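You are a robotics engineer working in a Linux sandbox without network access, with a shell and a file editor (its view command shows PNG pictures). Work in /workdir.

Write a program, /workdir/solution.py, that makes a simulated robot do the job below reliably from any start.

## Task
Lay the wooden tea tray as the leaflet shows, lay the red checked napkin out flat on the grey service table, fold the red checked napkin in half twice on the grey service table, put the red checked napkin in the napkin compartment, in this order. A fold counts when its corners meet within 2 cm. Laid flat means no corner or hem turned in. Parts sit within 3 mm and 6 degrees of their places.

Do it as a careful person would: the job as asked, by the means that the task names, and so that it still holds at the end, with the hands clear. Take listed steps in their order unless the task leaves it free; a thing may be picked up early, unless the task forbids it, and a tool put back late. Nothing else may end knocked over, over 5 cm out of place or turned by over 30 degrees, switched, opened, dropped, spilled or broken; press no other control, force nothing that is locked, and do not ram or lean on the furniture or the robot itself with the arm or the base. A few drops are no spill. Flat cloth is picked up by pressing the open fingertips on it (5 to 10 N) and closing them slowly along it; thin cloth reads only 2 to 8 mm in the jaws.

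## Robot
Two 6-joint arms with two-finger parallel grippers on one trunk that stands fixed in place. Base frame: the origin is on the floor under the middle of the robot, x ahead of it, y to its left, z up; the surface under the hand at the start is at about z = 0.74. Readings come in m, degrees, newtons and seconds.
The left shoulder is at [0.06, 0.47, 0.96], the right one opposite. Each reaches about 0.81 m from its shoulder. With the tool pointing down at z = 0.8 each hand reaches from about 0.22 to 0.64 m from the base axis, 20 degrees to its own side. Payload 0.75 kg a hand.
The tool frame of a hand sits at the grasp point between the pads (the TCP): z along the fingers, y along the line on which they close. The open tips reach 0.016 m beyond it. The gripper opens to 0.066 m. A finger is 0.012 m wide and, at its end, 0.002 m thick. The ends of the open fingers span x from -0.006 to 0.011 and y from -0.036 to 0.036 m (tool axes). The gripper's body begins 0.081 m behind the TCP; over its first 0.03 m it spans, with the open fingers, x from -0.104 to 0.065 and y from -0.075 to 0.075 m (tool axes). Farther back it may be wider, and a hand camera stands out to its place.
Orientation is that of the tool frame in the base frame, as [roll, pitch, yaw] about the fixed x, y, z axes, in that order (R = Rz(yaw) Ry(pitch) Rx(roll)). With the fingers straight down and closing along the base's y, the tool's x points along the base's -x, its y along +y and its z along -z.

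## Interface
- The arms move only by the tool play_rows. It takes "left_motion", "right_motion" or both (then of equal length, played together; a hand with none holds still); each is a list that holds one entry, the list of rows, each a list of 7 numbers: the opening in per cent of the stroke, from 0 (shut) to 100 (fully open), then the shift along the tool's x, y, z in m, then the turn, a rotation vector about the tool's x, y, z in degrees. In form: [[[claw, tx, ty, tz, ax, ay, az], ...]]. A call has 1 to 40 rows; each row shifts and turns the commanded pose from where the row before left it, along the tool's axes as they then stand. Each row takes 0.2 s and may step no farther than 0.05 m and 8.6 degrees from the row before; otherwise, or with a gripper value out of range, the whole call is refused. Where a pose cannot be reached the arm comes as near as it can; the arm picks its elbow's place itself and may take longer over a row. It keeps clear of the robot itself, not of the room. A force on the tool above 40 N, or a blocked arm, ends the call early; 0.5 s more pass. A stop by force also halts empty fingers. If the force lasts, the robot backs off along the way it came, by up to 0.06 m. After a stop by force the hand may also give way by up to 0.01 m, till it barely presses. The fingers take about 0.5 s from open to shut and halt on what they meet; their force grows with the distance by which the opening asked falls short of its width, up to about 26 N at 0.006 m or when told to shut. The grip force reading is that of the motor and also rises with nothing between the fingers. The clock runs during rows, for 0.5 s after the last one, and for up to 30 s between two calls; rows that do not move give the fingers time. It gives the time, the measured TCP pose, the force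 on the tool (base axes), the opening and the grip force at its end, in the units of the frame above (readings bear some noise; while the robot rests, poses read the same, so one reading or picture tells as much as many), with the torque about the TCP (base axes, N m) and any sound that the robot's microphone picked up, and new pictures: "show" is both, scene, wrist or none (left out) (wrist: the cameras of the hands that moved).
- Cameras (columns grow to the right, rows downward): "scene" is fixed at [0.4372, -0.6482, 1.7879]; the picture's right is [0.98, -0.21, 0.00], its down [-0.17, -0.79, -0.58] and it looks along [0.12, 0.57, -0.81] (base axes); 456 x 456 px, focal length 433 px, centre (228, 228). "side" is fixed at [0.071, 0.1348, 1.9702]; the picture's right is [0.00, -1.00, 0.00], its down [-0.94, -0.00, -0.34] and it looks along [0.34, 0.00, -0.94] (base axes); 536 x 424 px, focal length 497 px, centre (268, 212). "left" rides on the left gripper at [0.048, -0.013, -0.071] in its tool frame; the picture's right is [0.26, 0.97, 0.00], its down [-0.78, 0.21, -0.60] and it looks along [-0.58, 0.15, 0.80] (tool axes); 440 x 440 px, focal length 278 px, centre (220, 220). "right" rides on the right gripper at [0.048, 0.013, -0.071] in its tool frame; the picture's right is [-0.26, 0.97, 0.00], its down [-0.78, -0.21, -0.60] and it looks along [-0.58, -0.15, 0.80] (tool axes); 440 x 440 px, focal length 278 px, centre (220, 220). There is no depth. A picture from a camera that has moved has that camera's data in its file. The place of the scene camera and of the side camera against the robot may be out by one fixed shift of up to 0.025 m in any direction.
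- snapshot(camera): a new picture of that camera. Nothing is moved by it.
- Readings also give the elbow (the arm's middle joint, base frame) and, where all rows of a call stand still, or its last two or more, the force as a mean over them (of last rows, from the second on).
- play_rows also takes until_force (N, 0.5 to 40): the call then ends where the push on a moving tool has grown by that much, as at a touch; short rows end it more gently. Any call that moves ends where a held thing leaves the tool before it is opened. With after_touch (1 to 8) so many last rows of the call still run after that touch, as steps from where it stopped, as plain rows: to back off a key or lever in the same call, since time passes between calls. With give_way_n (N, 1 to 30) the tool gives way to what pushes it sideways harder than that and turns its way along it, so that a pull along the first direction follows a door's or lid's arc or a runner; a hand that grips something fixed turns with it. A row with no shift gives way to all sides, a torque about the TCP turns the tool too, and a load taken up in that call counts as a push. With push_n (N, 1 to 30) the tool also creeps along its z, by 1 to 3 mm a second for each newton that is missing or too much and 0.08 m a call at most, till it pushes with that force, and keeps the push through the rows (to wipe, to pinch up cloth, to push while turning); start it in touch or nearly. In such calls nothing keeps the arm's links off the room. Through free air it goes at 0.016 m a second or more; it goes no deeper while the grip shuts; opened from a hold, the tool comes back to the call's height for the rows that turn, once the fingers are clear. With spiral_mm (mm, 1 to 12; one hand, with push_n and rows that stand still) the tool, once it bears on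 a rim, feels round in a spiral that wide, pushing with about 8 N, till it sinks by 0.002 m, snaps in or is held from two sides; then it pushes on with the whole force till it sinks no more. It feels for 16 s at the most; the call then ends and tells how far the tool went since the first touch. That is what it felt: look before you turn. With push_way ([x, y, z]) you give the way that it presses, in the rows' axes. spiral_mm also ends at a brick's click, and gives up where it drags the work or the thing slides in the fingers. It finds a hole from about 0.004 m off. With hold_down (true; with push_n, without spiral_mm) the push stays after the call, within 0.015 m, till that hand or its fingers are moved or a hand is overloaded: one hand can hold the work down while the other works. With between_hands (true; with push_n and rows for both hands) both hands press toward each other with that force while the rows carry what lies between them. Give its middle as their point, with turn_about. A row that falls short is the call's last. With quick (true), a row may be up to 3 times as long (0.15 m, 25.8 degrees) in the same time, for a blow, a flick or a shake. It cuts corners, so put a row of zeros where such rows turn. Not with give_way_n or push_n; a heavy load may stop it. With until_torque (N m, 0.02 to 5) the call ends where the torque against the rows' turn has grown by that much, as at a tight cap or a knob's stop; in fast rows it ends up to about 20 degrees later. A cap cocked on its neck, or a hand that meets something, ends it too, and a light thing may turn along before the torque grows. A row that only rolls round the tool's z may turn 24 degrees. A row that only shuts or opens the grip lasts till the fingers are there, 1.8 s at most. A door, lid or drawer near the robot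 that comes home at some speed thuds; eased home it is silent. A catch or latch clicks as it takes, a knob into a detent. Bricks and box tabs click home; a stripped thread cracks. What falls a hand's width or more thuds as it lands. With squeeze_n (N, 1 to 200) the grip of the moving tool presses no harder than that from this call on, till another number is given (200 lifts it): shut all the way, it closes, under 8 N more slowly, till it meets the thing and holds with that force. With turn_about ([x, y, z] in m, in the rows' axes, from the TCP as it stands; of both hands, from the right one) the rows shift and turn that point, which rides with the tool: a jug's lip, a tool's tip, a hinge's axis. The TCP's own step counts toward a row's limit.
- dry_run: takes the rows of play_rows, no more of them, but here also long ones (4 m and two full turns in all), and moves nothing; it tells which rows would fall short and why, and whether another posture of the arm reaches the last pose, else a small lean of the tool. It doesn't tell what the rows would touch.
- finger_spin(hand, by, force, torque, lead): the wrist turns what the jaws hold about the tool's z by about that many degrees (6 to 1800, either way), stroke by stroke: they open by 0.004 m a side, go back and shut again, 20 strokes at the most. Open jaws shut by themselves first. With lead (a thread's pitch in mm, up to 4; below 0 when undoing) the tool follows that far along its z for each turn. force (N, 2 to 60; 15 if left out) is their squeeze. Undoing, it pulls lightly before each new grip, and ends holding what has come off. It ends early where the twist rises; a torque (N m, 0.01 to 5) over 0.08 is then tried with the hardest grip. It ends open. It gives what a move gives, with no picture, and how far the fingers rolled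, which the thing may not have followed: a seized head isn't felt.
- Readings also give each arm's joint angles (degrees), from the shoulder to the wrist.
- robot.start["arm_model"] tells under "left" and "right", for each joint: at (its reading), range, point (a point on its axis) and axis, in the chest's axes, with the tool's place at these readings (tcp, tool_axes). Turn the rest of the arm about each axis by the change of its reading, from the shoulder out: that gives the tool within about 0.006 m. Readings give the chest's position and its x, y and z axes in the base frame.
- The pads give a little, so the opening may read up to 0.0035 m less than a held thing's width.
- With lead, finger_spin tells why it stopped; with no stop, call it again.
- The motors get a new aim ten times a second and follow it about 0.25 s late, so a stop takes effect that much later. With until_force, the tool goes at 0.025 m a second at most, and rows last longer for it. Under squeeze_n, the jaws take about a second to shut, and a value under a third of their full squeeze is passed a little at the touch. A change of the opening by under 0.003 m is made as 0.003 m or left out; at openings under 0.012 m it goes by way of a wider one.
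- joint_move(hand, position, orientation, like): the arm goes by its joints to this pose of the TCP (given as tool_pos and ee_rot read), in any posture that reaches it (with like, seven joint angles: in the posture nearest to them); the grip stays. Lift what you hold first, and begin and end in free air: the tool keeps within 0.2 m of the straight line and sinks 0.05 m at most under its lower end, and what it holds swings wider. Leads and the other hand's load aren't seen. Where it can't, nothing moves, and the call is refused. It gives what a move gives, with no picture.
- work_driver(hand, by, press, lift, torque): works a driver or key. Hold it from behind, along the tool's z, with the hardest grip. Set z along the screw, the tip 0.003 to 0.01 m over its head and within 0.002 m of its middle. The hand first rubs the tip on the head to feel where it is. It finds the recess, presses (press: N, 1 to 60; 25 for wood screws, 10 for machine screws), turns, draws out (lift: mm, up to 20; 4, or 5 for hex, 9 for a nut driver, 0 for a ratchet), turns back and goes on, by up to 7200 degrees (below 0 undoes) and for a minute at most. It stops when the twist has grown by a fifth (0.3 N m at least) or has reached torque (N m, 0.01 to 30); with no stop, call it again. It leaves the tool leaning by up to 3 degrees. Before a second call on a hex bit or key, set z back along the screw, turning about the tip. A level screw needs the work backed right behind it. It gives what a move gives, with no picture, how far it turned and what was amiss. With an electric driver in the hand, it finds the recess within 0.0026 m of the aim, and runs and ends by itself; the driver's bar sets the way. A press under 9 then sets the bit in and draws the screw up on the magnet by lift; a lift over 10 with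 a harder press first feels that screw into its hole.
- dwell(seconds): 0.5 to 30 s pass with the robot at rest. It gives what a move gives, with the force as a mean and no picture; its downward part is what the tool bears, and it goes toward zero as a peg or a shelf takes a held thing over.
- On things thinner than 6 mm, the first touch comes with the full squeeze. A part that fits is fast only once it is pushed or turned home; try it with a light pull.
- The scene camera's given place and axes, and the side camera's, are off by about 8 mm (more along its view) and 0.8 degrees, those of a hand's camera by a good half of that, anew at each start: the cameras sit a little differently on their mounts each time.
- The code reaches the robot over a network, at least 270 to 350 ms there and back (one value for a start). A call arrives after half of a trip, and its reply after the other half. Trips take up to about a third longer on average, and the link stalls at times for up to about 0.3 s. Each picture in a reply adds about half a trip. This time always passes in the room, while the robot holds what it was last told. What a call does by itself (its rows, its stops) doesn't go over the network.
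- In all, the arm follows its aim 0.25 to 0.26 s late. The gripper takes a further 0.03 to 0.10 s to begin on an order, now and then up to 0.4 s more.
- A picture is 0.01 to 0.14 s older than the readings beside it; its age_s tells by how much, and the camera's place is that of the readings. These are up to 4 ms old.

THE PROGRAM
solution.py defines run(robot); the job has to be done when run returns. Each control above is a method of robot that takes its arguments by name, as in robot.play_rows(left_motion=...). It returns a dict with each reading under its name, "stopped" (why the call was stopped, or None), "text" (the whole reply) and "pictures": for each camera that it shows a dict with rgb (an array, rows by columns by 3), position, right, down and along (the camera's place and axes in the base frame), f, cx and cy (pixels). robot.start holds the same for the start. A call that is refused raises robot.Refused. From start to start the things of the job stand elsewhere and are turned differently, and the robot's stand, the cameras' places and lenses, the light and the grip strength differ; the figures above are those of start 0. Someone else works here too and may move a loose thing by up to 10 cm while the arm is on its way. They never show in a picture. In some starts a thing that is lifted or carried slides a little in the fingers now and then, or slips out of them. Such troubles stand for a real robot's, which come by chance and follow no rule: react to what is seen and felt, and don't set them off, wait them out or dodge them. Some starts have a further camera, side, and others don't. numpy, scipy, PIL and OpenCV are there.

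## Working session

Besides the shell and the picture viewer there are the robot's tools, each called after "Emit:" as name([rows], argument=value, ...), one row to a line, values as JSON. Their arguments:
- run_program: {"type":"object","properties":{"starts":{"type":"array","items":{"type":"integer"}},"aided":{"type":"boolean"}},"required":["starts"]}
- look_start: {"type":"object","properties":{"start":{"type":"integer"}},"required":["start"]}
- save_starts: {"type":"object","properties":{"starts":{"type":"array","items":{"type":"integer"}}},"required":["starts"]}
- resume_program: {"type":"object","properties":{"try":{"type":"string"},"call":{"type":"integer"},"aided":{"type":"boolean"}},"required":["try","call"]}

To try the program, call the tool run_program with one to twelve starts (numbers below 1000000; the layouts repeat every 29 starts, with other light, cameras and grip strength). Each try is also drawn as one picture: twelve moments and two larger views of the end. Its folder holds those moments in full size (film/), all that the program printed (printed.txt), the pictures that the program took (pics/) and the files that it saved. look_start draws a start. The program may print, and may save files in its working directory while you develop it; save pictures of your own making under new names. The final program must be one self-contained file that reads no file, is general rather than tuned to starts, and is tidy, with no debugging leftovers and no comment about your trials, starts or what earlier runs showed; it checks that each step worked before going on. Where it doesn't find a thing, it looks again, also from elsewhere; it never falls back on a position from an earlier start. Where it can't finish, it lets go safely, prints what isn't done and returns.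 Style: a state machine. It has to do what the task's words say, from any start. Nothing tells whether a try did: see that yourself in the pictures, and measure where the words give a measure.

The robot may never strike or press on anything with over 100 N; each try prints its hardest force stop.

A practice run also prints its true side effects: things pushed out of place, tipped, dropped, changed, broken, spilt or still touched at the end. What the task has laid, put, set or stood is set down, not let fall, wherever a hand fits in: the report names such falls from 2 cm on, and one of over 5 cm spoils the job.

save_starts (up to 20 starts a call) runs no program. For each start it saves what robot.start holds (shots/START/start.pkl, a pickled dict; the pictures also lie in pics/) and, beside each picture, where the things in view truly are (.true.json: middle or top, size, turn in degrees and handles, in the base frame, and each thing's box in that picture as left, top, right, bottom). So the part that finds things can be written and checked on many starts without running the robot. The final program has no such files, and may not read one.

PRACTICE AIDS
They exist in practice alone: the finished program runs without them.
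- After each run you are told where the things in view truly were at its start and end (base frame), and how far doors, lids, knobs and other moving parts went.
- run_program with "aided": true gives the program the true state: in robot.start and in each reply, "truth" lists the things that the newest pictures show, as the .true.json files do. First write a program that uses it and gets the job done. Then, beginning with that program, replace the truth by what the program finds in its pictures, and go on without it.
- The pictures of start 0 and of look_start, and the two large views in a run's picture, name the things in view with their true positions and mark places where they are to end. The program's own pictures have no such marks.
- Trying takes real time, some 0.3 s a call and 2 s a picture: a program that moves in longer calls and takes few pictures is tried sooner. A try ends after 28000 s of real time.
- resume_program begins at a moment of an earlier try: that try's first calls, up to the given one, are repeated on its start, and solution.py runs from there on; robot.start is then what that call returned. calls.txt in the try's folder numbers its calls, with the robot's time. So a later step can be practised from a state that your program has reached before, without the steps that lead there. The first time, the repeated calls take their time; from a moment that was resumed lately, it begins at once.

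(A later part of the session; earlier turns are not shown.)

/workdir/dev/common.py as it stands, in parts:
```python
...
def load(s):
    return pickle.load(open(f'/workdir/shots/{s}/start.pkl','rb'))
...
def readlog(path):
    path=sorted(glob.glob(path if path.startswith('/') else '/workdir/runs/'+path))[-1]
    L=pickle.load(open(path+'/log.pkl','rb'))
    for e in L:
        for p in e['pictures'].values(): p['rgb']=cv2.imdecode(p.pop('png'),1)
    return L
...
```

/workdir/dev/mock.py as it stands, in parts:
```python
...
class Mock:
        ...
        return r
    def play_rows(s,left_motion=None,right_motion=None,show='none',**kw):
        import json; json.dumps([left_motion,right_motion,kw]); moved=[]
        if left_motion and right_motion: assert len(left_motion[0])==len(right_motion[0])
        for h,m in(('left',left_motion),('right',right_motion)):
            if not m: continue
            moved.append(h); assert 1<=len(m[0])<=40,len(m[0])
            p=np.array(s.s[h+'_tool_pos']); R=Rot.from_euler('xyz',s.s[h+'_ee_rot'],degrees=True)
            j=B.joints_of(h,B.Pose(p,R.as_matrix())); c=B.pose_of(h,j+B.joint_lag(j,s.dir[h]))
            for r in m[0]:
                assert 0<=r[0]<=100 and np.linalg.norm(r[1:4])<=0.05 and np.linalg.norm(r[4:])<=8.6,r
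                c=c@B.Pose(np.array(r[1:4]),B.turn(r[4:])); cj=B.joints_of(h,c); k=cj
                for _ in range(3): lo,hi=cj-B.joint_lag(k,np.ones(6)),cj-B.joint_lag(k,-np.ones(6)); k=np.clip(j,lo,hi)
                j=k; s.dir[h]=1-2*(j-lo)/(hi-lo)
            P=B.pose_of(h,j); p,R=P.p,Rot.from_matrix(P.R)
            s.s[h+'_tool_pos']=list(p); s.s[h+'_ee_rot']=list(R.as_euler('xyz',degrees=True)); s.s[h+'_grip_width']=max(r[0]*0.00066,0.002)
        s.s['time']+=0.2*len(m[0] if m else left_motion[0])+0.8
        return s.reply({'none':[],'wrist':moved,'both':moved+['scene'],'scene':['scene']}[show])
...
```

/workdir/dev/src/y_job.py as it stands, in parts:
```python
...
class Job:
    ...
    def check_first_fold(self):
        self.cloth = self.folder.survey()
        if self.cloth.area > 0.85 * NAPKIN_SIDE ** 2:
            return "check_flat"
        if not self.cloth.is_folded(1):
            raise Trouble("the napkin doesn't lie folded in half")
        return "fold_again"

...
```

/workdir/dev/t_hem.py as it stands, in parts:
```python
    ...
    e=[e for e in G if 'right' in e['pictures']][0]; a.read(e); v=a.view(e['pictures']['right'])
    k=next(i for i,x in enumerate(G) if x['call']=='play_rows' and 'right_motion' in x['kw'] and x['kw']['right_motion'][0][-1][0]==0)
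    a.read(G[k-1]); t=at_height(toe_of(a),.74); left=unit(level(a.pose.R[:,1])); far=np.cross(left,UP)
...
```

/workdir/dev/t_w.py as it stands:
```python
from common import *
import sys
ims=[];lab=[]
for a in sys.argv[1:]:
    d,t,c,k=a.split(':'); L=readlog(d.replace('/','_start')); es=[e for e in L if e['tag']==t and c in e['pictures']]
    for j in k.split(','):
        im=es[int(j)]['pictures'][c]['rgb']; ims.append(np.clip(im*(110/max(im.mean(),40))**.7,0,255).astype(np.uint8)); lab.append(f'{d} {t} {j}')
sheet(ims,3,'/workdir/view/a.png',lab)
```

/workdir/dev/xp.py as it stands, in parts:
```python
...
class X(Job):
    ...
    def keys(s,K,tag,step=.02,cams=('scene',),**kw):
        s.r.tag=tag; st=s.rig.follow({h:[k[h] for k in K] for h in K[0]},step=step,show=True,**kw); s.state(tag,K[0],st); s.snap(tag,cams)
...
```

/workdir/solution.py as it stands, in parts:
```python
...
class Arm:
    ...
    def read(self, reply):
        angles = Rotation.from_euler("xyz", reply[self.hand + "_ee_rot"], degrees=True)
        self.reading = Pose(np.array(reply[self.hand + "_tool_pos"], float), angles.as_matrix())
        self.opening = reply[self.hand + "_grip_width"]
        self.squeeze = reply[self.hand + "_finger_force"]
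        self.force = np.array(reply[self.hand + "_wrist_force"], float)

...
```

View /workdir/view/a.png

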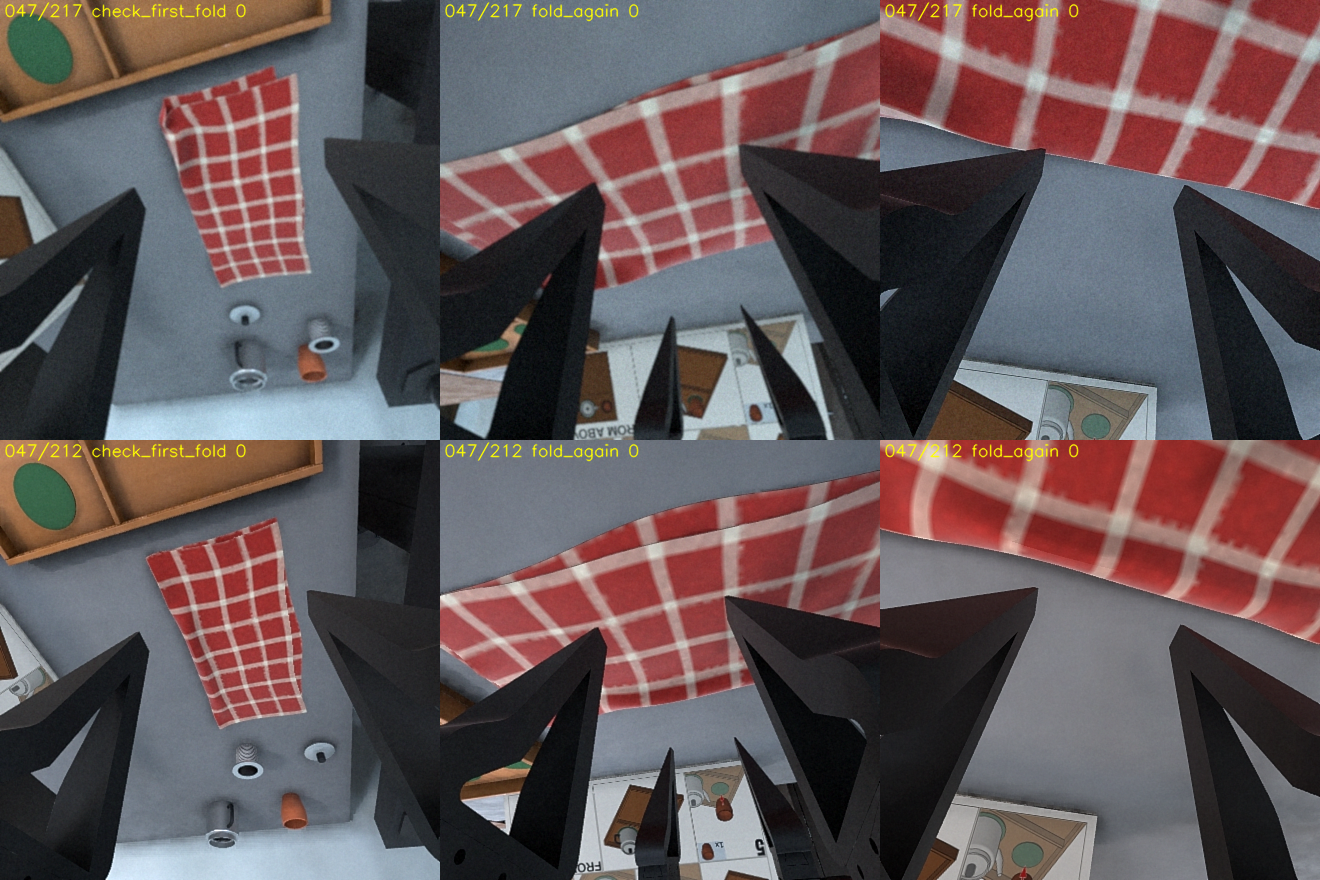

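```bash
cd /workdir/dev; cut -c1-190 /workdir/runs/048_start221/out.txt; grep -c "shut w 0 " /workdir/runs/04[0-8]_start*/out.txt | grep -v ":0"; python3 t_w.py 048/206:bite:right:0 048/206:bitten:right:0 048/230:bite:right:0 048/212:bite:right:0 048/212:bitten:right:0 048/230:bitten:right:0
```

```text
  saw10 c 391,64 yaw -27 size 344,330 sides 326,322,289,299 area 0.967 hid 0.02 | T c 394,62 top 31 open 1.0 sides 322,318,308,309
   drag left 111,135 10 by -22,56
   drag right 131,-111 20 by 80,15
  saw6 c 429,68 yaw -4 size 324,332 sides 303,322,325,315 area 0.946 hid 0.00 | T c 429,68 top 14 open 0.99 sides 303,321,323,314
   drag left 131,135 0 by 0,3
   drag right -131,-135 0 by -2,-30
  saw6 c 417,56 yaw 0 size 332,328 sides 323,323,324,320 area 0.981 hid 0.00 | T c 419,56 top 3 open 1.0 sides 322,322,322,320
   end left reach 10.0 strip 3.0 offset 4.3 1
   end right reach 19.5 strip 25.0 offset -5.0 1
   land 2.0 -0.3
   shut w 24 24 drift 0 0
  saw2 c 373,64 yaw 0 size 169,329 sides 164,330,163,316 area 0.499 hid 0.00 | T c 372,62 top 14 open 0.53 -6,8 | -1,5
   end left reach 4.0 strip 19.5 offset 1.5 1
   end right reach 9.0 strip 12.0 offset 1.3 1
   land -2.2 -0.6
   land -0.7 0.1
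   balanced -1.2 2.1 along -1.6 1.4 (8, 18)
   shut w 17 24 drift 0 0
   stripes 20,-25
   again w 48
  ! gap 8
  ! gap 8
  ! gap 10
   held w 17 44
  saw2 c 402,77 yaw 1 size 163,165 sides 138,163,161,160 area 0.238 hid 0.00 | T c 400,74 top 26 open 0.27 4,3 | 5,2 | 0,-5 MAX 9
  tray 1.00 [[0.4, 0.1, -0.5], [0.3, 0.1, -0.6]]
  saw2 c 342,83 yaw 45 size 162,164 sides 139,164,160,158 area 0.242 hid 0.01 | T c 344,78 top 26 open 0.27 0,4 | 3,5 | 3,-4 MAX 9
  saw3 c 368,73 yaw 2 size 164,164 sides 138,165,164,157 area 0.240 hid 0.00 | T c 365,70 top 25 open 0.26 2,3 | 2,4 | -1,-5 MAX 9
   shovel True gap 21 fw 6 [-0.   -0.07 -1.  ] [-0.   -1.    0.07]
   in [ 0.  11.7  2.4]
   spine w 24
  saw3 c 420,-252 yaw 29 size 227,423 sides 107,369,110,398 area 0.450 hid 0.00 | T c 378,-231 top 64 open 0.28 sides 248,254,7,8
  in box 52,4 tray 1,1
  beyond 117,110 folded False
check_napkin: the napkin doesn't lie folded in its compartment
  saw3 c 362,-216 yaw -4 size 202,375 sides 138,340,155,317 area 0.406 hid 0.13 | T c 378,-231 top 64 open 0.28 sides 248,254,7,8
  in box -7,40 tray 1,1
  beyond 13,110 folded False
check_napkin: the napkin doesn't lie folded in its compartment
  saw2 c 390,-203 yaw -3 size 147,279 sides 108,251,130,238 area 0.294 hid 0.00 | T c 378,-231 top 64 open 0.28 sides 248,254,7,8
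  in box 22,53 tray 1,1
  beyond -4,80 folded False
check_napkin: the napkin doesn't lie folded in its compartment
Not done: put the napkin in its compartment
/workdir/runs/044_start218/out.txt:1
/workdir/runs/048_start204/out.txt:1
/workdir/runs/048_start207/out.txt:1
/workdir/runs/048_start224/out.txt:1
```

View /workdir/view/a.png

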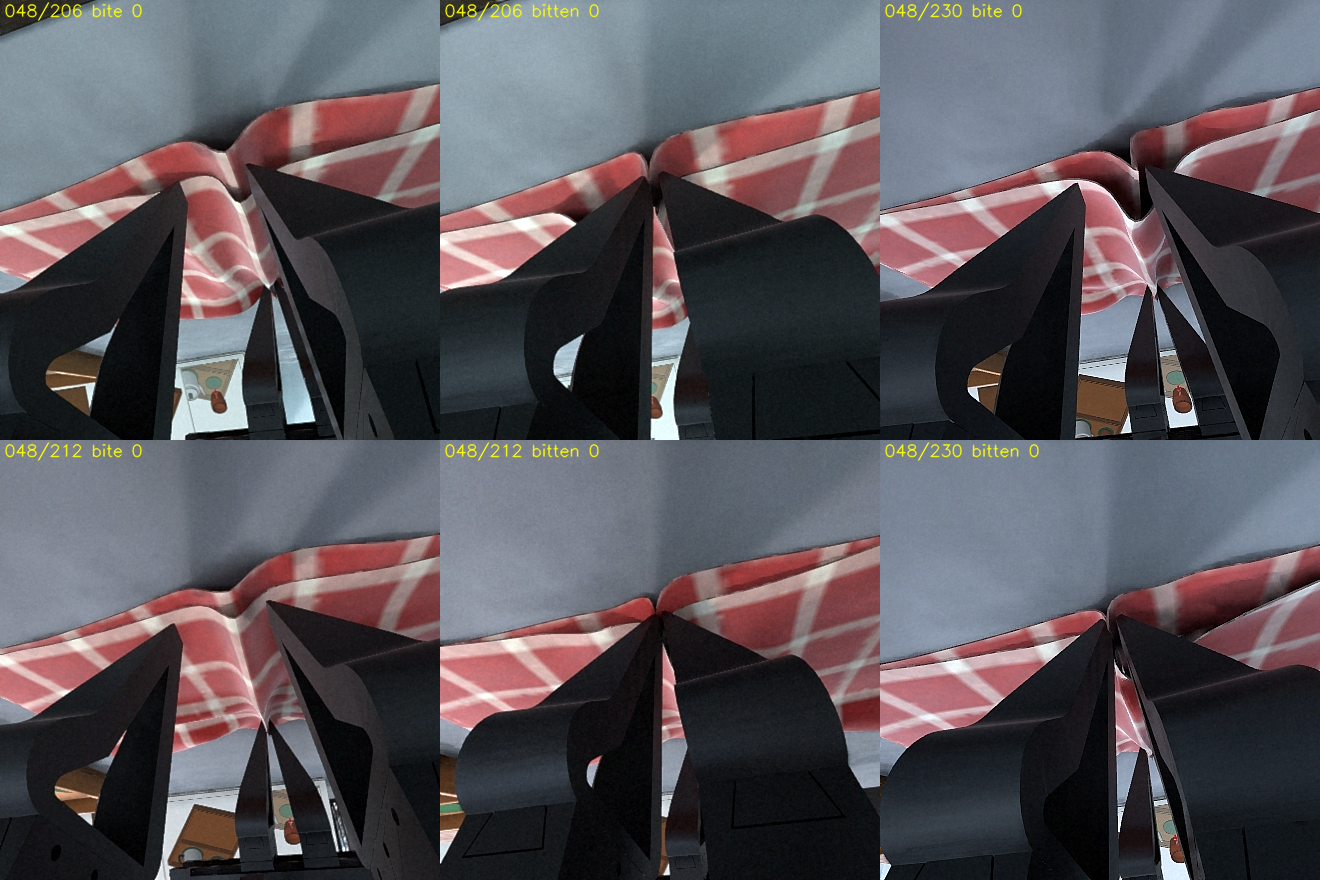

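```bash
cd /workdir/dev; python3 t_w.py 048/221:check_second_fold:left:0 048/221:check_turn:right:0,2 047/221:check_second_fold:left:0 047/221:check_turn:right:0 048/206:check_second_fold:left:0; grep -A3 "held w" /workdir/runs/04[4578]_start221/out.txt | cut -c1-200; python3 - <<'E'
import glob,re
for d in sorted(glob.glob('/workdir/runs/04[01345678]_start*')):
    o=open(d+'/out.txt').read()
    m=re.findall(r'held w.*?\n  saw\d+ c \S+ yaw (\S+) size (\S+) sides (\S+).*?top (\d+).*?\n  tray.*?\n  saw\d+ c \S+ yaw (\S+) ',o,re.S)
    if m: print(d[-12:],*m[0],end=' || ')
E
```

```text
/workdir/runs/044_start221/out.txt:   held w 17 37
/workdir/runs/044_start221/out.txt-  saw2 c 392,61 yaw -4 size 186,129 sides 189,99,164,107 area 0.193 hid 0.00 | T c 384,67 top 55 open 0.2 0,17 | 0,0 | -7,-6 MAX 24
/workdir/runs/044_start221/out.txt-check_second_fold: the napkin doesn't lie folded twice
/workdir/runs/044_start221/out.txt-  saw2 c 394,61 yaw -4 size 192,128 sides 193,102,167,113 area 0.198 hid 0.00 | T c 384,67 top 55 open 0.2 0,17 | 0,0 | -7,-6 MAX 24
--
/workdir/runs/045_start221/out.txt:   held w 17 24
/workdir/runs/045_start221/out.txt-  saw2 c 406,80 yaw 0 size 161,172 sides 145,173,159,160 area 0.239 hid 0.00 | T c 403,77 top 32 open 0.26 -4,3 | 5,1 | -4,-7 MAX 10
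/workdir/runs/045_start221/out.txt-  tray 1.00 [[0.5, 0.3, -0.5], [0.2, 0.3, -0.4]]
/workdir/runs/045_start221/out.txt-  saw2 c 371,79 yaw -2 size 160,166 sides 160,151,161,157 area 0.235 hid 0.00 | T c 371,75 top 35 open 0.26 -4,-7 | -5,2 | 5,-7 MAX 9
--
/workdir/runs/047_start221/out.txt:   held w 20 24
/workdir/runs/047_start221/out.txt-  saw2 c 381,46 yaw -5 size 177,166 sides 130,123,176,174 area 0.207 hid 0.00 | T c 378,47 top 36 open 0.22 20,16 | 3,-1 | -21,-6 MAX 47
/workdir/runs/047_start221/out.txt-  tray 1.00 [[0.4, -0.1, -0.6], [0.1, -0.1, -0.6]]
/workdir/runs/047_start221/out.txt-  saw2 c 350,85 yaw -8 size 184,177 sides 181,147,162,176 area 0.253 hid 0.00 | T c 361,74 top 31 open 0.25 -2,81 | 3,-4 | -6,-37 MAX 122
--
/workdir/runs/048_start221/out.txt:   held w 17 44
/workdir/runs/048_start221/out.txt-  saw2 c 402,77 yaw 1 size 163,165 sides 138,163,161,160 area 0.238 hid 0.00 | T c 400,74 top 26 open 0.27 4,3 | 5,2 | 0,-5 MAX 9
/workdir/runs/048_start221/out.txt-  tray 1.00 [[0.4, 0.1, -0.5], [0.3, 0.1, -0.6]]
/workdir/runs/048_start221/out.txt-  saw2 c 342,83 yaw 45 size 162,164 sides 139,164,160,158 area 0.242 hid 0.01 | T c 344,78 top 26 open 0.27 0,4 | 3,5 | 3,-4 MAX 9
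040_start215 -1 333,331 326,323,326,323 2 0 || 040_start217 9 329,331 314,320,326,324 2 -1 || 040_start218 11 338,329 326,322,309,320 6 -11 || 040_start221 -27 336,329 327,322,292,296 31 -16 || 040_start224 1 333,331 323,325,326,326 1 -7 || 040_start227 -3 328,330 312,315,321,323 9 2 || 040_start228 -12 336,329 324,324,324,322 1 -1 || 040_start229 -24 330,329 319,292,324,323 38 -2 || 040_start230 9 335,328 322,323,325,322 2 -14 || 040_start231 12 337,329 326,320,321,324 6 -1 || 041_start203 0 167,162 150,159,158,160 21 -17 || 041_start207 1 165,166 135,172,163,157 35 6 || 041_start212 0 164,165 143,165,158,160 23 -20 || 041_start215 2 160,170 157,169,162,159 33 18 || 041_start217 -1 163,166 144,162,161,162 23 0 || 041_start218 -3 163,167 143,163,159,158 23 -6 || 041_start221 -3 163,169 152,165,162,164 30 0 || 041_start224 1 165,163 151,165,163,162 23 0 || 041_start228 -1 162,165 148,168,161,162 25 7 || 041_start230 0 167,164 150,164,161,159 31 0 || 041_start231 -1 167,166 154,165,161,160 32 -5 || 043_start203 1 163,166 136,171,162,163 25 -5 || 043_start204 -5 166,170 150,161,161,166 28 3 || 043_start206 1 161,174 153,164,160,159 25 0 || 043_start207 -3 164,169 145,171,163,152 33 9 || 043_start210 -1 162,167 135,168,160,164 26 6 || 043_start212 1 173,172 158,162,157,150 23 1 || 043_start213 -2 162,169 148,168,160,162 28 9 || 043_start217 -1 166,161 147,159,166,158 32 5 || 043_start218 1 162,167 153,150,160,162 31 0 || 043_start221 4 174,174 148,161,173,147 28 5 || 043_start224 -1 166,167 151,163,157,168 28 2 || 043_start230 -3 163,168 141,164,162,161 28 -8 || 044_start203 3 164,167 147,156,161,157 27 6 || 044_start204 4 163,173 154,163,160,161 37 3 || 044_start206 0 162,171 145,172,163,158 33 -3 || 044_start207 -1 164,164 149,164,163,163 27 9 || 044_start210 -1 159,173 140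,167,159,160 36 1 || 044_start212 2 161,170 138,163,158,159 35 -8 || 044_start213 2 165,174 163,171,161,153 25 12 || 044_start217 3 167,172 156,162,160,158 27 -4 || 044_start218 7 167,161 139,158,160,161 44 -5 || 044_start224 -1 163,174 147,168,159,161 32 -4 || 044_start230 4 161,171 148,157,160,174 20 7 || 045_start203 0 161,170 153,162,161,155 23 6 || 045_start204 0 164,164 139,164,160,158 24 0 || 045_start206 0 173,174 164,161,159,162 33 4 || 045_start207 -4 163,171 153,174,158,159 28 7 || 045_start210 -3 162,173 156,167,160,161 27 18 || 045_start212 1 166,168 156,165,161,157 26 2 || 045_start213 -4 163,166 153,163,159,159 22 -4 || 045_start217 -2 164,169 153,167,160,158 25 -6 || 045_start218 1 162,169 139,170,161,161 30 1 || 045_start221 0 161,172 145,173,159,160 32 -2 || 045_start224 0 161,167 143,171,160,156 28 -2 || 045_start230 0 162,165 148,163,161,157 23 6 || 047_start203 1 161,168 148,161,161,161 35 9 || 047_start204 0 162,167 141,168,157,163 24 -5 || 047_start206 3 162,170 135,145,155,158 38 -25 || 047_start207 -4 164,168 166,162,141,170 29 2 || 047_start210 -1 164,170 142,170,164,161 28 7 || 047_start212 2 164,171 150,165,161,159 27 3 || 047_start213 1 165,166 138,169,159,160 32 10 || 047_start218 1 162,169 140,169,158,157 27 -12 || 047_start221 -5 177,166 130,123,176,174 36 -8 || 047_start224 1 165,163 137,164,162,163 25 -5 || 047_start230 0 159,171 147,169,159,161 28 -2 || 048_start203 4 166,166 134,168,162,166 25 6 || 048_start206 2 165,164 142,164,161,161 34 -4 || 048_start210 -5 167,173 158,176,161,140 33 9 || 048_start213 4 175,174 177,153,145,167 29 -2 || 048_start217 -3 164,165 147,162,161,162 24 -3 || 048_start218 -3 163,165 140,166,161,162 27 -1 || 048_start221 1 163,165 138,163,161,160 26 45 || 048_start224 3 168,162 148,157,164,160 24 -1 || 048_start230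 0 167,171 148,174,160,157 26 9 || 
```

View /workdir/view/a.png

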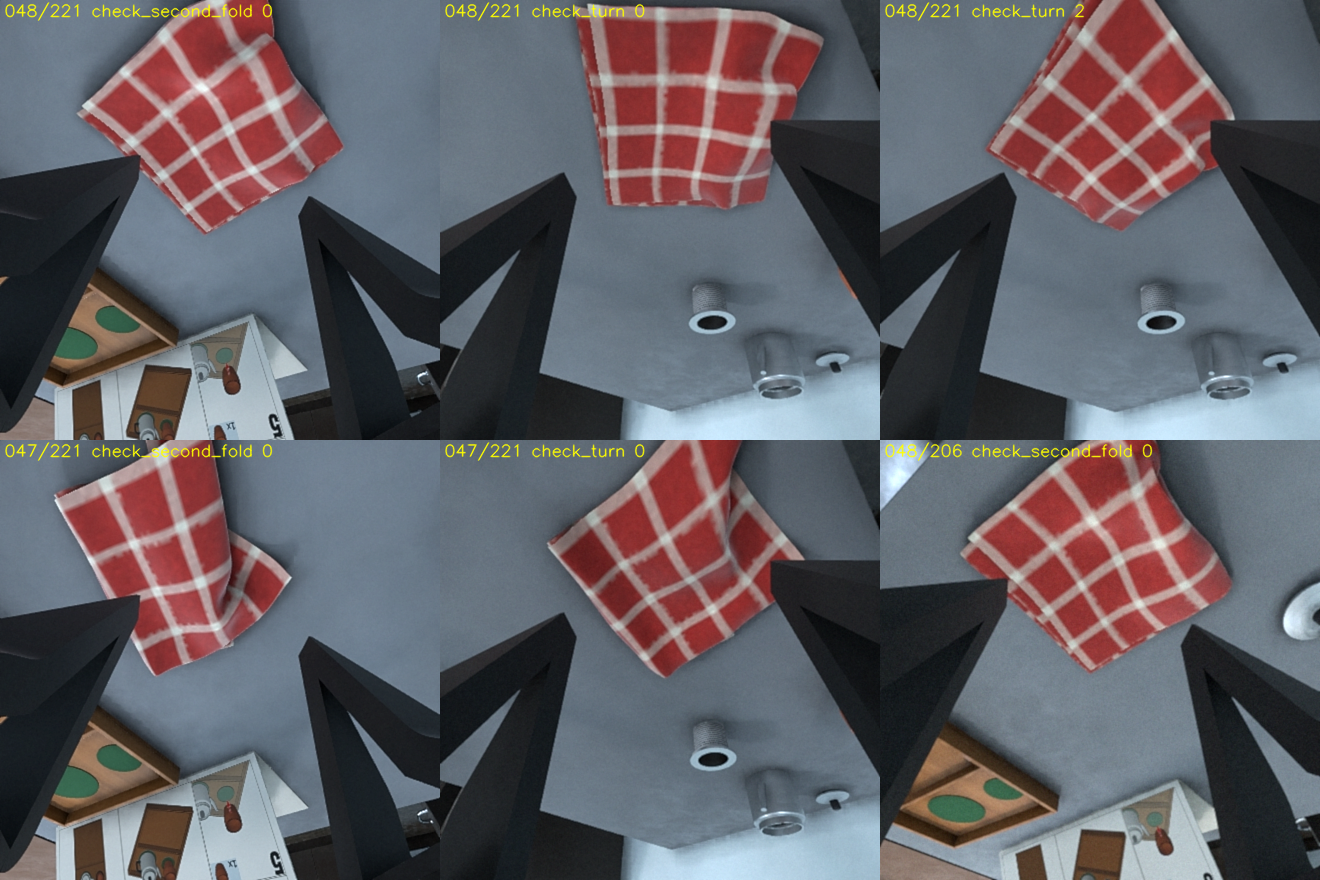

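```bash
cd /workdir/dev; cat harness.py | head -70; python3 - <<'E'
from common import *
np.set_printoptions(precision=3,suppress=True,linewidth=200)
L=readlog('047_start221'); print(L[50].keys())
E
```

```text
"""Development only: records every reply of the robot."""
import pickle, time, sys, traceback, numpy as np, cv2
class Rec:
    def __init__(s,robot):
        s._r=robot; s.truth={}; s.fresh={}; s.start=robot.start; s.Refused=robot.Refused; s.log=[]; s.tag='start'; s.n=0; s.last=robot.start
        s._add('start',{},robot.start,0)
    def _add(s,name,kw,r,dt):
        e={k:v for k,v in r.items() if k!='pictures'}
        e['pictures']={c:dict({k:v for k,v in p.items() if k!='rgb'},png=cv2.imencode('.png',p['rgb'],[cv2.IMWRITE_PNG_COMPRESSION,1])[1]) for c,p in r.get('pictures',{}).items()}
        e.update(call=name,kw=kw,tag=s.tag,real=dt,n=s.n)
        if name=='snapshot':
            for k,v in s.last.items():
                if k not in e: e[k]=v
        else: s.last={k:v for k,v in r.items() if k not in('pictures','truth')}
        if 'truth' in r: s.truth={**s.truth,**{t['name']:t for t in r['truth']}}; s.fresh={t['name']:t for t in r['truth']}
        s.log.append(e)
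    def note(s,**kw): s.log[-1].setdefault('notes',{}).update(kw)
    def __getattr__(s,name):
        f=getattr(s._r,name)
        def g(**kw):
            t=time.time(); r=f(**kw); s.n+=1; s._add(name,kw,r,time.time()-t); return r
        return g
    def save(s): pickle.dump(s.log,open('log.pkl','wb'))
def wrap(fn):
    def run(robot):
        r=Rec(robot); out=sys.stdout; f=open('out.txt','w'); sys.stdout=f; t=time.time()
        try: fn(r)
        except Exception: traceback.print_exc(file=f); traceback.print_exc(file=out)
        finally:
            sys.stdout=out; f.close(); r.save()
            L=open('out.txt').read().strip().split('\n'); print(L[-1][:200],'| real %.0f'%(time.time()-t))
    return run
dict_keys(['stopped', 'text', 'time', 'left_tool_pos', 'left_ee_rot', 'left_wrist_force', 'left_wrist_torque', 'left_grip_width', 'left_finger_force', 'left_joint angles', 'left_elbow', 'right_tool_pos', 'right_ee_rot', 'right_wrist_force', 'right_wrist_torque', 'right_grip_width', 'right_finger_force', 'right_joint angles', 'right_elbow', "left joints allow a turn about the tool's z of", "right joints allow a turn about the tool's z of", 'chest position', 'chest axes', 'truth', 'pictures', 'call', 'kw', 'tag', 'real', 'n'])
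```

```bash
cd /workdir/dev; cat > t_rel.py <<'E'
from common import *
import sys
np.set_printoptions(precision=3,suppress=True,linewidth=220)
for a in sys.argv[1:]:
    L=readlog(a.replace('/','_start')); es=[e for e in L if e['tag'] in('fold_again',) and e['call']=='play_rows'][-7:]
    print(a)
    for e in es:
        k=e['kw']; m=k.get('left_motion',k.get('right_motion'))[0]
        print('  n%3d t%6.1f rows %2d'%(e['n'],e['time'],len(m)),'L',np.array(e['left_tool_pos']),np.round(e['left_ee_rot']),'w %.4f'%e['left_grip_width'],'f %4.1f'%e['left_finger_force'],'R',np.array(e['right_tool_pos']),np.round(e['right_ee_rot']),'w %.4f'%e['right_grip_width'],e['stopped'] or '', [l for l in e['text'].split('\n') if 'short' in l or 'sound' in l or 'left the' in l])
E
python3 t_rel.py 044/221 047/221 048/221 045/221 048/206; ls /workdir/runs/047_start221/film | head -20
```

```text
044/221
  n 70 t 154.9 rows  4 L [0.439 0.068 0.779] [ 175.   -2. -179.] w 0.0017 f 25.3 R [0.301 0.056 0.781] [-180.   18. -180.] w 0.0037  []
  n 71 t 157.6 rows 20 L [0.442 0.065 0.929] [ 176.   -2. -177.] w 0.0017 f 25.0 R [0.304 0.061 0.933] [ 179.   19. -179.] w 0.0037  ['right hand out of reach, approached as far as the arm can: row 8 (row 8: the arm would meet the other arm; short by 0.006 m and 0.0 degrees)']
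  n 72 t 158.7 rows 17 L [0.448 0.069 0.927] [ 176.   -1. -172.] w 0.0017 f 24.8 R [0.309 0.061 0.936] [ 179.   19. -179.] w 0.0037  ['right hand out of reach, approached as far as the arm can: row 1 (row 1: the arm would meet the other arm; short by 0.019 m and 6.0 degrees)']
  n 73 t 159.9 rows 24 L [0.455 0.074 0.925] [ 176.   -0. -165.] w 0.0017 f 24.4 R [0.319 0.058 0.946] [ 178.   19. -174.] w 0.0037  ['right hand out of reach, approached as far as the arm can: row 1 (row 1: the arm would meet the other arm; short by 0.006 m and 2.0 degrees)']
  n 74 t 161.1 rows  1 L [0.458 0.076 0.924] [ 176.    0. -165.] w 0.0218 f  0.2 R [0.317 0.059 0.946] [ 178.   18. -174.] w 0.0218  []
  n 75 t 163.6 rows 28 L [0.404 0.104 0.871] [-178.    4. -133.] w 0.0218 f  0.0 R [0.319 0.038 0.89 ] [-178.   20. -133.] w 0.0218  ['left hand out of reach, approached as far as the arm can: row 8 (row 8: the arm would meet the other arm; short by 0.004 m and 1.0 degrees)']
  n 76 t 166.1 rows  8 L [0.366 0.262 0.964] [-174.    1.  -91.] w 0.0218 f  0.0 R [ 0.359 -0.118  0.962] [-166.   21.  -86.] w 0.0218  []
047/221
  n 61 t 147.5 rows  4 L [0.438 0.067 0.776] [174.  -3. 178.] w 0.0020 f  4.3 R [0.299 0.06  0.777] [-180.   18.  178.] w 0.0024  []
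  n 62 t 150.1 rows 22 L [0.439 0.063 0.92 ] [177.  -2. 180.] w 0.0020 f  4.1 R [0.303 0.062 0.928] [180.  19. 178.] w 0.0024  ['right hand out of reach, approached as far as the arm can: row 8 (row 8: the arm would meet the other arm; short by 0.004 m and 0.0 degrees)']
  n 63 t 151.3 rows 21 L [0.444 0.067 0.922] [ 176.   -2. -175.] w 0.0020 f  4.2 R [0.306 0.063 0.936] [179.  19. 179.] w 0.0024  ['right hand out of reach, approached as far as the arm can: row 1 (row 1: the arm would meet the other arm; short by 0.014 m and 4.0 degrees)']
  n 64 t 152.4 rows 28 L [0.448 0.071 0.922] [ 177.   -2. -171.] w 0.0020 f  4.0 R [0.311 0.061 0.942] [ 179.   19. -179.] w 0.0024  ['right hand out of reach, approached as far as the arm can: row 1 (row 1: the arm would meet the other arm; short by 0.012 m and 4.0 degrees)']
  n 65 t 153.9 rows  1 L [0.45  0.073 0.921] [ 177.   -1. -171.] w 0.0221 f  0.0 R [0.31  0.062 0.943] [ 178.   19. -179.] w 0.0224  []
  n 66 t 156.3 rows 28 L [0.41  0.098 0.885] [-179.    3. -142.] w 0.0221 f  0.0 R [0.313 0.043 0.891] [-178.   19. -140.] w 0.0224  ['left hand out of reach, approached as far as the arm can: row 7 (row 7: the arm would meet the other arm; short by 0.008 m and 3.0 degrees)']
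  n 67 t 158.8 rows  8 L [0.366 0.262 0.962] [-174.    1.  -91.] w 0.0221 f  0.1 R [ 0.359 -0.122  0.962] [-166.   21.  -86.] w 0.0224  []
048/221
  n 76 t 169.9 rows  4 L [0.437 0.067 0.784] [ 175.   -6. -180.] w 0.0017 f 24.8 R [0.305 0.06  0.778] [-180.   16.  180.] w 0.0048  []
  n 77 t 175.2 rows 22 L [0.54  0.145 0.934] [-177.   -3. -112.] w 0.0017 f 25.1 R [0.481 0.031 0.939] [-152.   16. -104.] w 0.0044  []
  n 78 t 177.5 rows  7 L [0.564 0.156 0.921] [-174.   -3.  -90.] w 0.0017 f 25.3 R [0.558 0.026 0.902] [-143.   16.  -79.] w 0.0041  []
  n 79 t 180.8 rows 12 L [0.337 0.137 0.765] [-174.   -5.  -93.] w 0.0017 f 24.7 R [0.332 0.005 0.77 ] [-160.   18.  -85.] w 0.0044  []
  n 80 t 182.1 rows  1 L [0.336 0.138 0.764] [-174.   -5.  -93.] w 0.0218 f  0.1 R [0.331 0.005 0.769] [-160.   18.  -85.] w 0.0224  []
  n 81 t 185.4 rows 12 L [0.316 0.138 0.893] [-173.   -4.  -92.] w 0.0218 f  0.1 R [0.306 0.003 0.894] [-160.   18.  -84.] w 0.0224  []
  n 82 t 187.1 rows  4 L [0.367 0.257 0.963] [-174.   -4.  -91.] w 0.0218 f  0.1 R [ 0.357 -0.113  0.966] [-160.   18.  -84.] w 0.0224  []
045/221
  n 69 t 157.1 rows  4 L [0.439 0.071 0.779] [174.  -8. 180.] w 0.0017 f 25.5 R [0.3   0.063 0.779] [-180.   16.  179.] w 0.0027  []
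  n 70 t 162.6 rows 22 L [0.539 0.147 0.93 ] [-178.   -5. -112.] w 0.0017 f 25.1 R [0.479 0.026 0.933] [-156.   17. -105.] w 0.0024  []
  n 71 t 164.9 rows  7 L [0.566 0.159 0.921] [-176.   -5.  -90.] w 0.0017 f 25.1 R [0.554 0.025 0.902] [-144.   16.  -79.] w 0.0024  []
  n 72 t 168.2 rows 12 L [0.333 0.139 0.768] [-174.   -7.  -93.] w 0.0017 f 24.9 R [0.336 0.004 0.772] [-160.   18.  -85.] w 0.0024  []
  n 73 t 169.4 rows  1 L [0.333 0.14  0.767] [-174.   -7.  -93.] w 0.0218 f  0.0 R [0.335 0.004 0.772] [-160.   18.  -86.] w 0.0214  []
  n 74 t 172.9 rows 12 L [0.32  0.144 0.896] [-173.   -6.  -92.] w 0.0218 f  0.1 R [ 0.31  -0.001  0.894] [-162.   17.  -85.] w 0.0214  []
  n 75 t 174.7 rows  4 L [0.366 0.263 0.962] [-175.   -5.  -92.] w 0.0218 f  0.1 R [ 0.359 -0.116  0.966] [-161.   18.  -85.] w 0.0214  []
048/206
  n 58 t 126.4 rows  4 L [0.453 0.069 0.779] [ 180.   -3. -180.] w 0.0018 f 30.8 R [0.32  0.066 0.78 ] [178.  18. 178.] w 0.0040  []
  n 59 t 131.8 rows 22 L [0.543 0.142 0.933] [-175.   -4. -114.] w 0.0018 f 30.9 R [0.484 0.035 0.936] [-156.   22. -106.] w 0.0040  []
  n 60 t 134.1 rows  7 L [0.567 0.152 0.932] [-171.   -4.  -92.] w 0.0015 f 31.2 R [0.557 0.03  0.904] [-143.   20.  -80.] w 0.0040  []
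  n 61 t 137.5 rows 12 L [0.334 0.134 0.766] [-174.   -4.  -92.] w 0.0015 f 30.7 R [0.317 0.007 0.767] [-145.   19.  -80.] w 0.0037  []
  n 62 t 138.8 rows  1 L [0.334 0.135 0.764] [-174.   -4.  -92.] w 0.0215 f  0.0 R [0.317 0.006 0.766] [-145.   19.  -80.] w 0.0217  []
  n 63 t 142.0 rows 12 L [0.315 0.137 0.895] [-174.   -4.  -92.] w 0.0217 f  0.0 R [0.298 0.01  0.892] [-144.   19.  -80.] w 0.0217  []
  n 64 t 143.7 rows  4 L [0.366 0.254 0.966] [-175.   -3.  -91.] w 0.0217 f  0.0 R [ 0.352 -0.108  0.968] [-143.   20.  -80.] w 0.0217  []
00_0s.png
01_22s.png
02_47s.png
03_68s.png
04_93s.png
05_123s.png
06_154s.png
07_194s.png
08_232s.png
09_277s.png
10_349s.png
11_392s.png
```

```bash
cd /workdir/dev; cat > t_short.py <<'E'
import glob,pickle,sys,re
for run in sys.argv[1:]:
  for d in sorted(glob.glob(f'/workdir/runs/{run}_start*')):
    try: L=pickle.load(open(d+'/log.pkl','rb'))
    except Exception: continue
    for e in L:
        if e['call']!='play_rows': continue
        t=[l for l in e['text'].split('\n') if 'short' in l or 'out of reach' in l]
        k=e['kw']; m=k.get('left_motion',k.get('right_motion'))[0]
        if t: print(d[-12:],e['n'],e['tag'],len(m),'both' if len([x for x in k if 'motion' in x])==2 else 'one',t[0].replace('hand out of reach, approached as far as the arm can','')[:140])
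        for h in ('left','right'):
            if h+'_motion' in k and k[h+'_motion'][0][-1][0]==0 and e[h+'_finger_force']<15 and e['tag'] in('fold_once','fold_again','take_napkin','stow_napkin') and 'push_n' not in k: print(d[-12:],e['n'],e['tag'],h,'weak',e[h+'_finger_force'],e[h+'_grip_width'])
E
python3 t_short.py 036 037 038 040 041 043 044 045 047 048 | cut -c1-190 | head -80
```

```text
036_start130 38 fold_once right weak 4.8 0.0024
036_start130 39 fold_once right weak 5.1 0.0024
036_start130 40 fold_once right weak 5.3 0.0024
036_start130 41 fold_once right weak 5.3 0.0024
036_start130 72 fold_again right weak 9.1 0.0042
036_start130 73 fold_again right weak 9.0 0.0039
036_start130 74 fold_again right weak 9.3 0.0039
036_start130 75 fold_again right weak 8.9 0.0039
036_start134 57 fold_once left weak 5.2 0.0024
036_start134 57 fold_once right weak 4.1 0.0024
036_start134 58 fold_once left weak 4.7 0.0024
036_start134 58 fold_once right weak 3.7 0.0024
036_start134 59 fold_once left weak 5.1 0.0024
036_start134 59 fold_once right weak 3.8 0.0024
036_start134 60 fold_once left weak 6.0 0.0024
036_start134 60 fold_once right weak 3.3 0.0024
036_start134 77 fold_again left weak 4.4 0.0021
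036_start134 78 fold_again left weak 3.8 0.0021
036_start134 79 fold_again left weak 3.8 0.0021
036_start134 80 fold_again left weak 4.2 0.0021
036_start134 82 fold_again 12 both right : row 4 (row 4: the arm would meet the robot's body; short by 0.007 m and 0.0 degrees)
/036_start15 27 fold_once left weak 7.1 0.0022
/036_start15 27 fold_once right weak 7.3 0.0022
/036_start15 28 fold_once left weak 7.1 0.0022
/036_start15 28 fold_once right weak 7.6 0.0022
/036_start15 29 fold_once left weak 6.9 0.0022
/036_start15 29 fold_once right weak 7.4 0.0022
/036_start15 30 fold_once left weak 7.6 0.0022
/036_start15 30 fold_once right weak 7.3 0.0022
/036_start15 56 fold_again left weak 6.5 0.0019
/036_start15 56 fold_again right weak 7.6 0.0035
/036_start15 57 fold_again left weak 6.2 0.0019
/036_start15 57 fold_again right weak 8.1 0.0035
/036_start15 58 fold_again left weak 6.8 0.0019
/036_start15 58 fold_again right weak 7.5 0.0035
/036_start15 59 fold_again left weak 6.4 0.0019
/036_start15 59 fold_again right weak 9.0 0.0038
036_start179 37 fold_once right weak 4.0 0.0023
036_start179 38 fold_once right weak 4.3 0.0023
036_start179 39 fold_once right weak 4.1 0.0023
036_start179 40 fold_once right weak 4.0 0.0023
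036_start179 60 fold_again left weak 4.9 0.0019
036_start179 60 fold_again right weak 6.3 0.0042
036_start179 61 fold_again left weak 5.0 0.0019
036_start179 61 fold_again right weak 6.2 0.0042
036_start179 62 fold_again left weak 4.5 0.0019
036_start179 62 fold_again right weak 5.8 0.0042
036_start179 63 fold_again left weak 4.9 0.0023
036_start179 63 fold_again right weak 5.8 0.0042
036_start180 56 fold_again left weak 4.9 0.0019
036_start180 57 fold_again left weak 5.0 0.0019
036_start180 58 fold_again left weak 5.0 0.0019
036_start180 59 fold_again left weak 5.2 0.0019
036_start188 97 fold_again 12 both right : row 3 (row 3: the arm would meet the robot's body; short by 0.003 m and 0.0 degrees)
036_start192 41 fold_once right weak 3.9 0.0023
036_start192 42 fold_once right weak 4.3 0.0023
036_start192 43 fold_once right weak 4.2 0.0023
036_start192 44 fold_once right weak 4.1 0.0023
036_start192 63 fold_again left weak 4.0 0.0021
036_start192 64 fold_again left weak 3.7 0.0021
036_start192 65 fold_again left weak 3.4 0.0021
036_start192 66 fold_again left weak 3.6 0.0021
/036_start38 67 fold_again left weak 4.7 0.002
/036_start38 67 fold_again right weak 8.3 0.0043
/036_start38 68 fold_again left weak 4.2 0.002
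/036_start38 68 fold_again right weak 7.2 0.004
/036_start38 69 fold_again left weak 4.5 0.002
/036_start38 69 fold_again right weak 7.5 0.0038
/036_start38 70 fold_again left weak 4.6 0.002
/036_start38 70 fold_again right weak 7.6 0.0042
/036_start44 25 fold_once left weak 6.1 0.0022
/036_start44 26 fold_once left weak 5.6 0.0022
/036_start44 27 fold_once left weak 6.8 0.0022
/036_start44 28 fold_once left weak 5.8 0.0022
/036_start44 47 fold_again left weak 3.6 0.0021
/036_start44 48 fold_again left weak 3.3 0.0021
/036_start44 49 fold_again left weak 3.6 0.0021
/036_start44 50 fold_again left weak 3.4 0.0019
037_start204 194 fold_once left weak 6.1 0.0024
037_start204 194 fold_once right weak 6.1 0.0024Traceback (most recent call last):
  File "/workdir/dev/t_short.py", line 12, in <module>
    if h+'_motion' in k and k[h+'_motion'][0][-1][0]==0 and e[h+'_finger_force']<15 and e['tag'] in('fold_once','fold_again','take_napkin','stow_napkin') and 'push_n' not in k: print(d[-12:],e['n'],e['tag'],h,'weak',e[h+'_finger_force'],e[h+'_grip_width'])
                                                                                                                                                                                 ~~~~~^^^^^^^^^^^^^^^^^^^^^^^^^^^^^^^^^^^^^^^^^^^^^^^^^^^^^^^^^^^^^^^^^^^^^^^^^^
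BrokenPipeError: [Errno 32] Broken pipe
```

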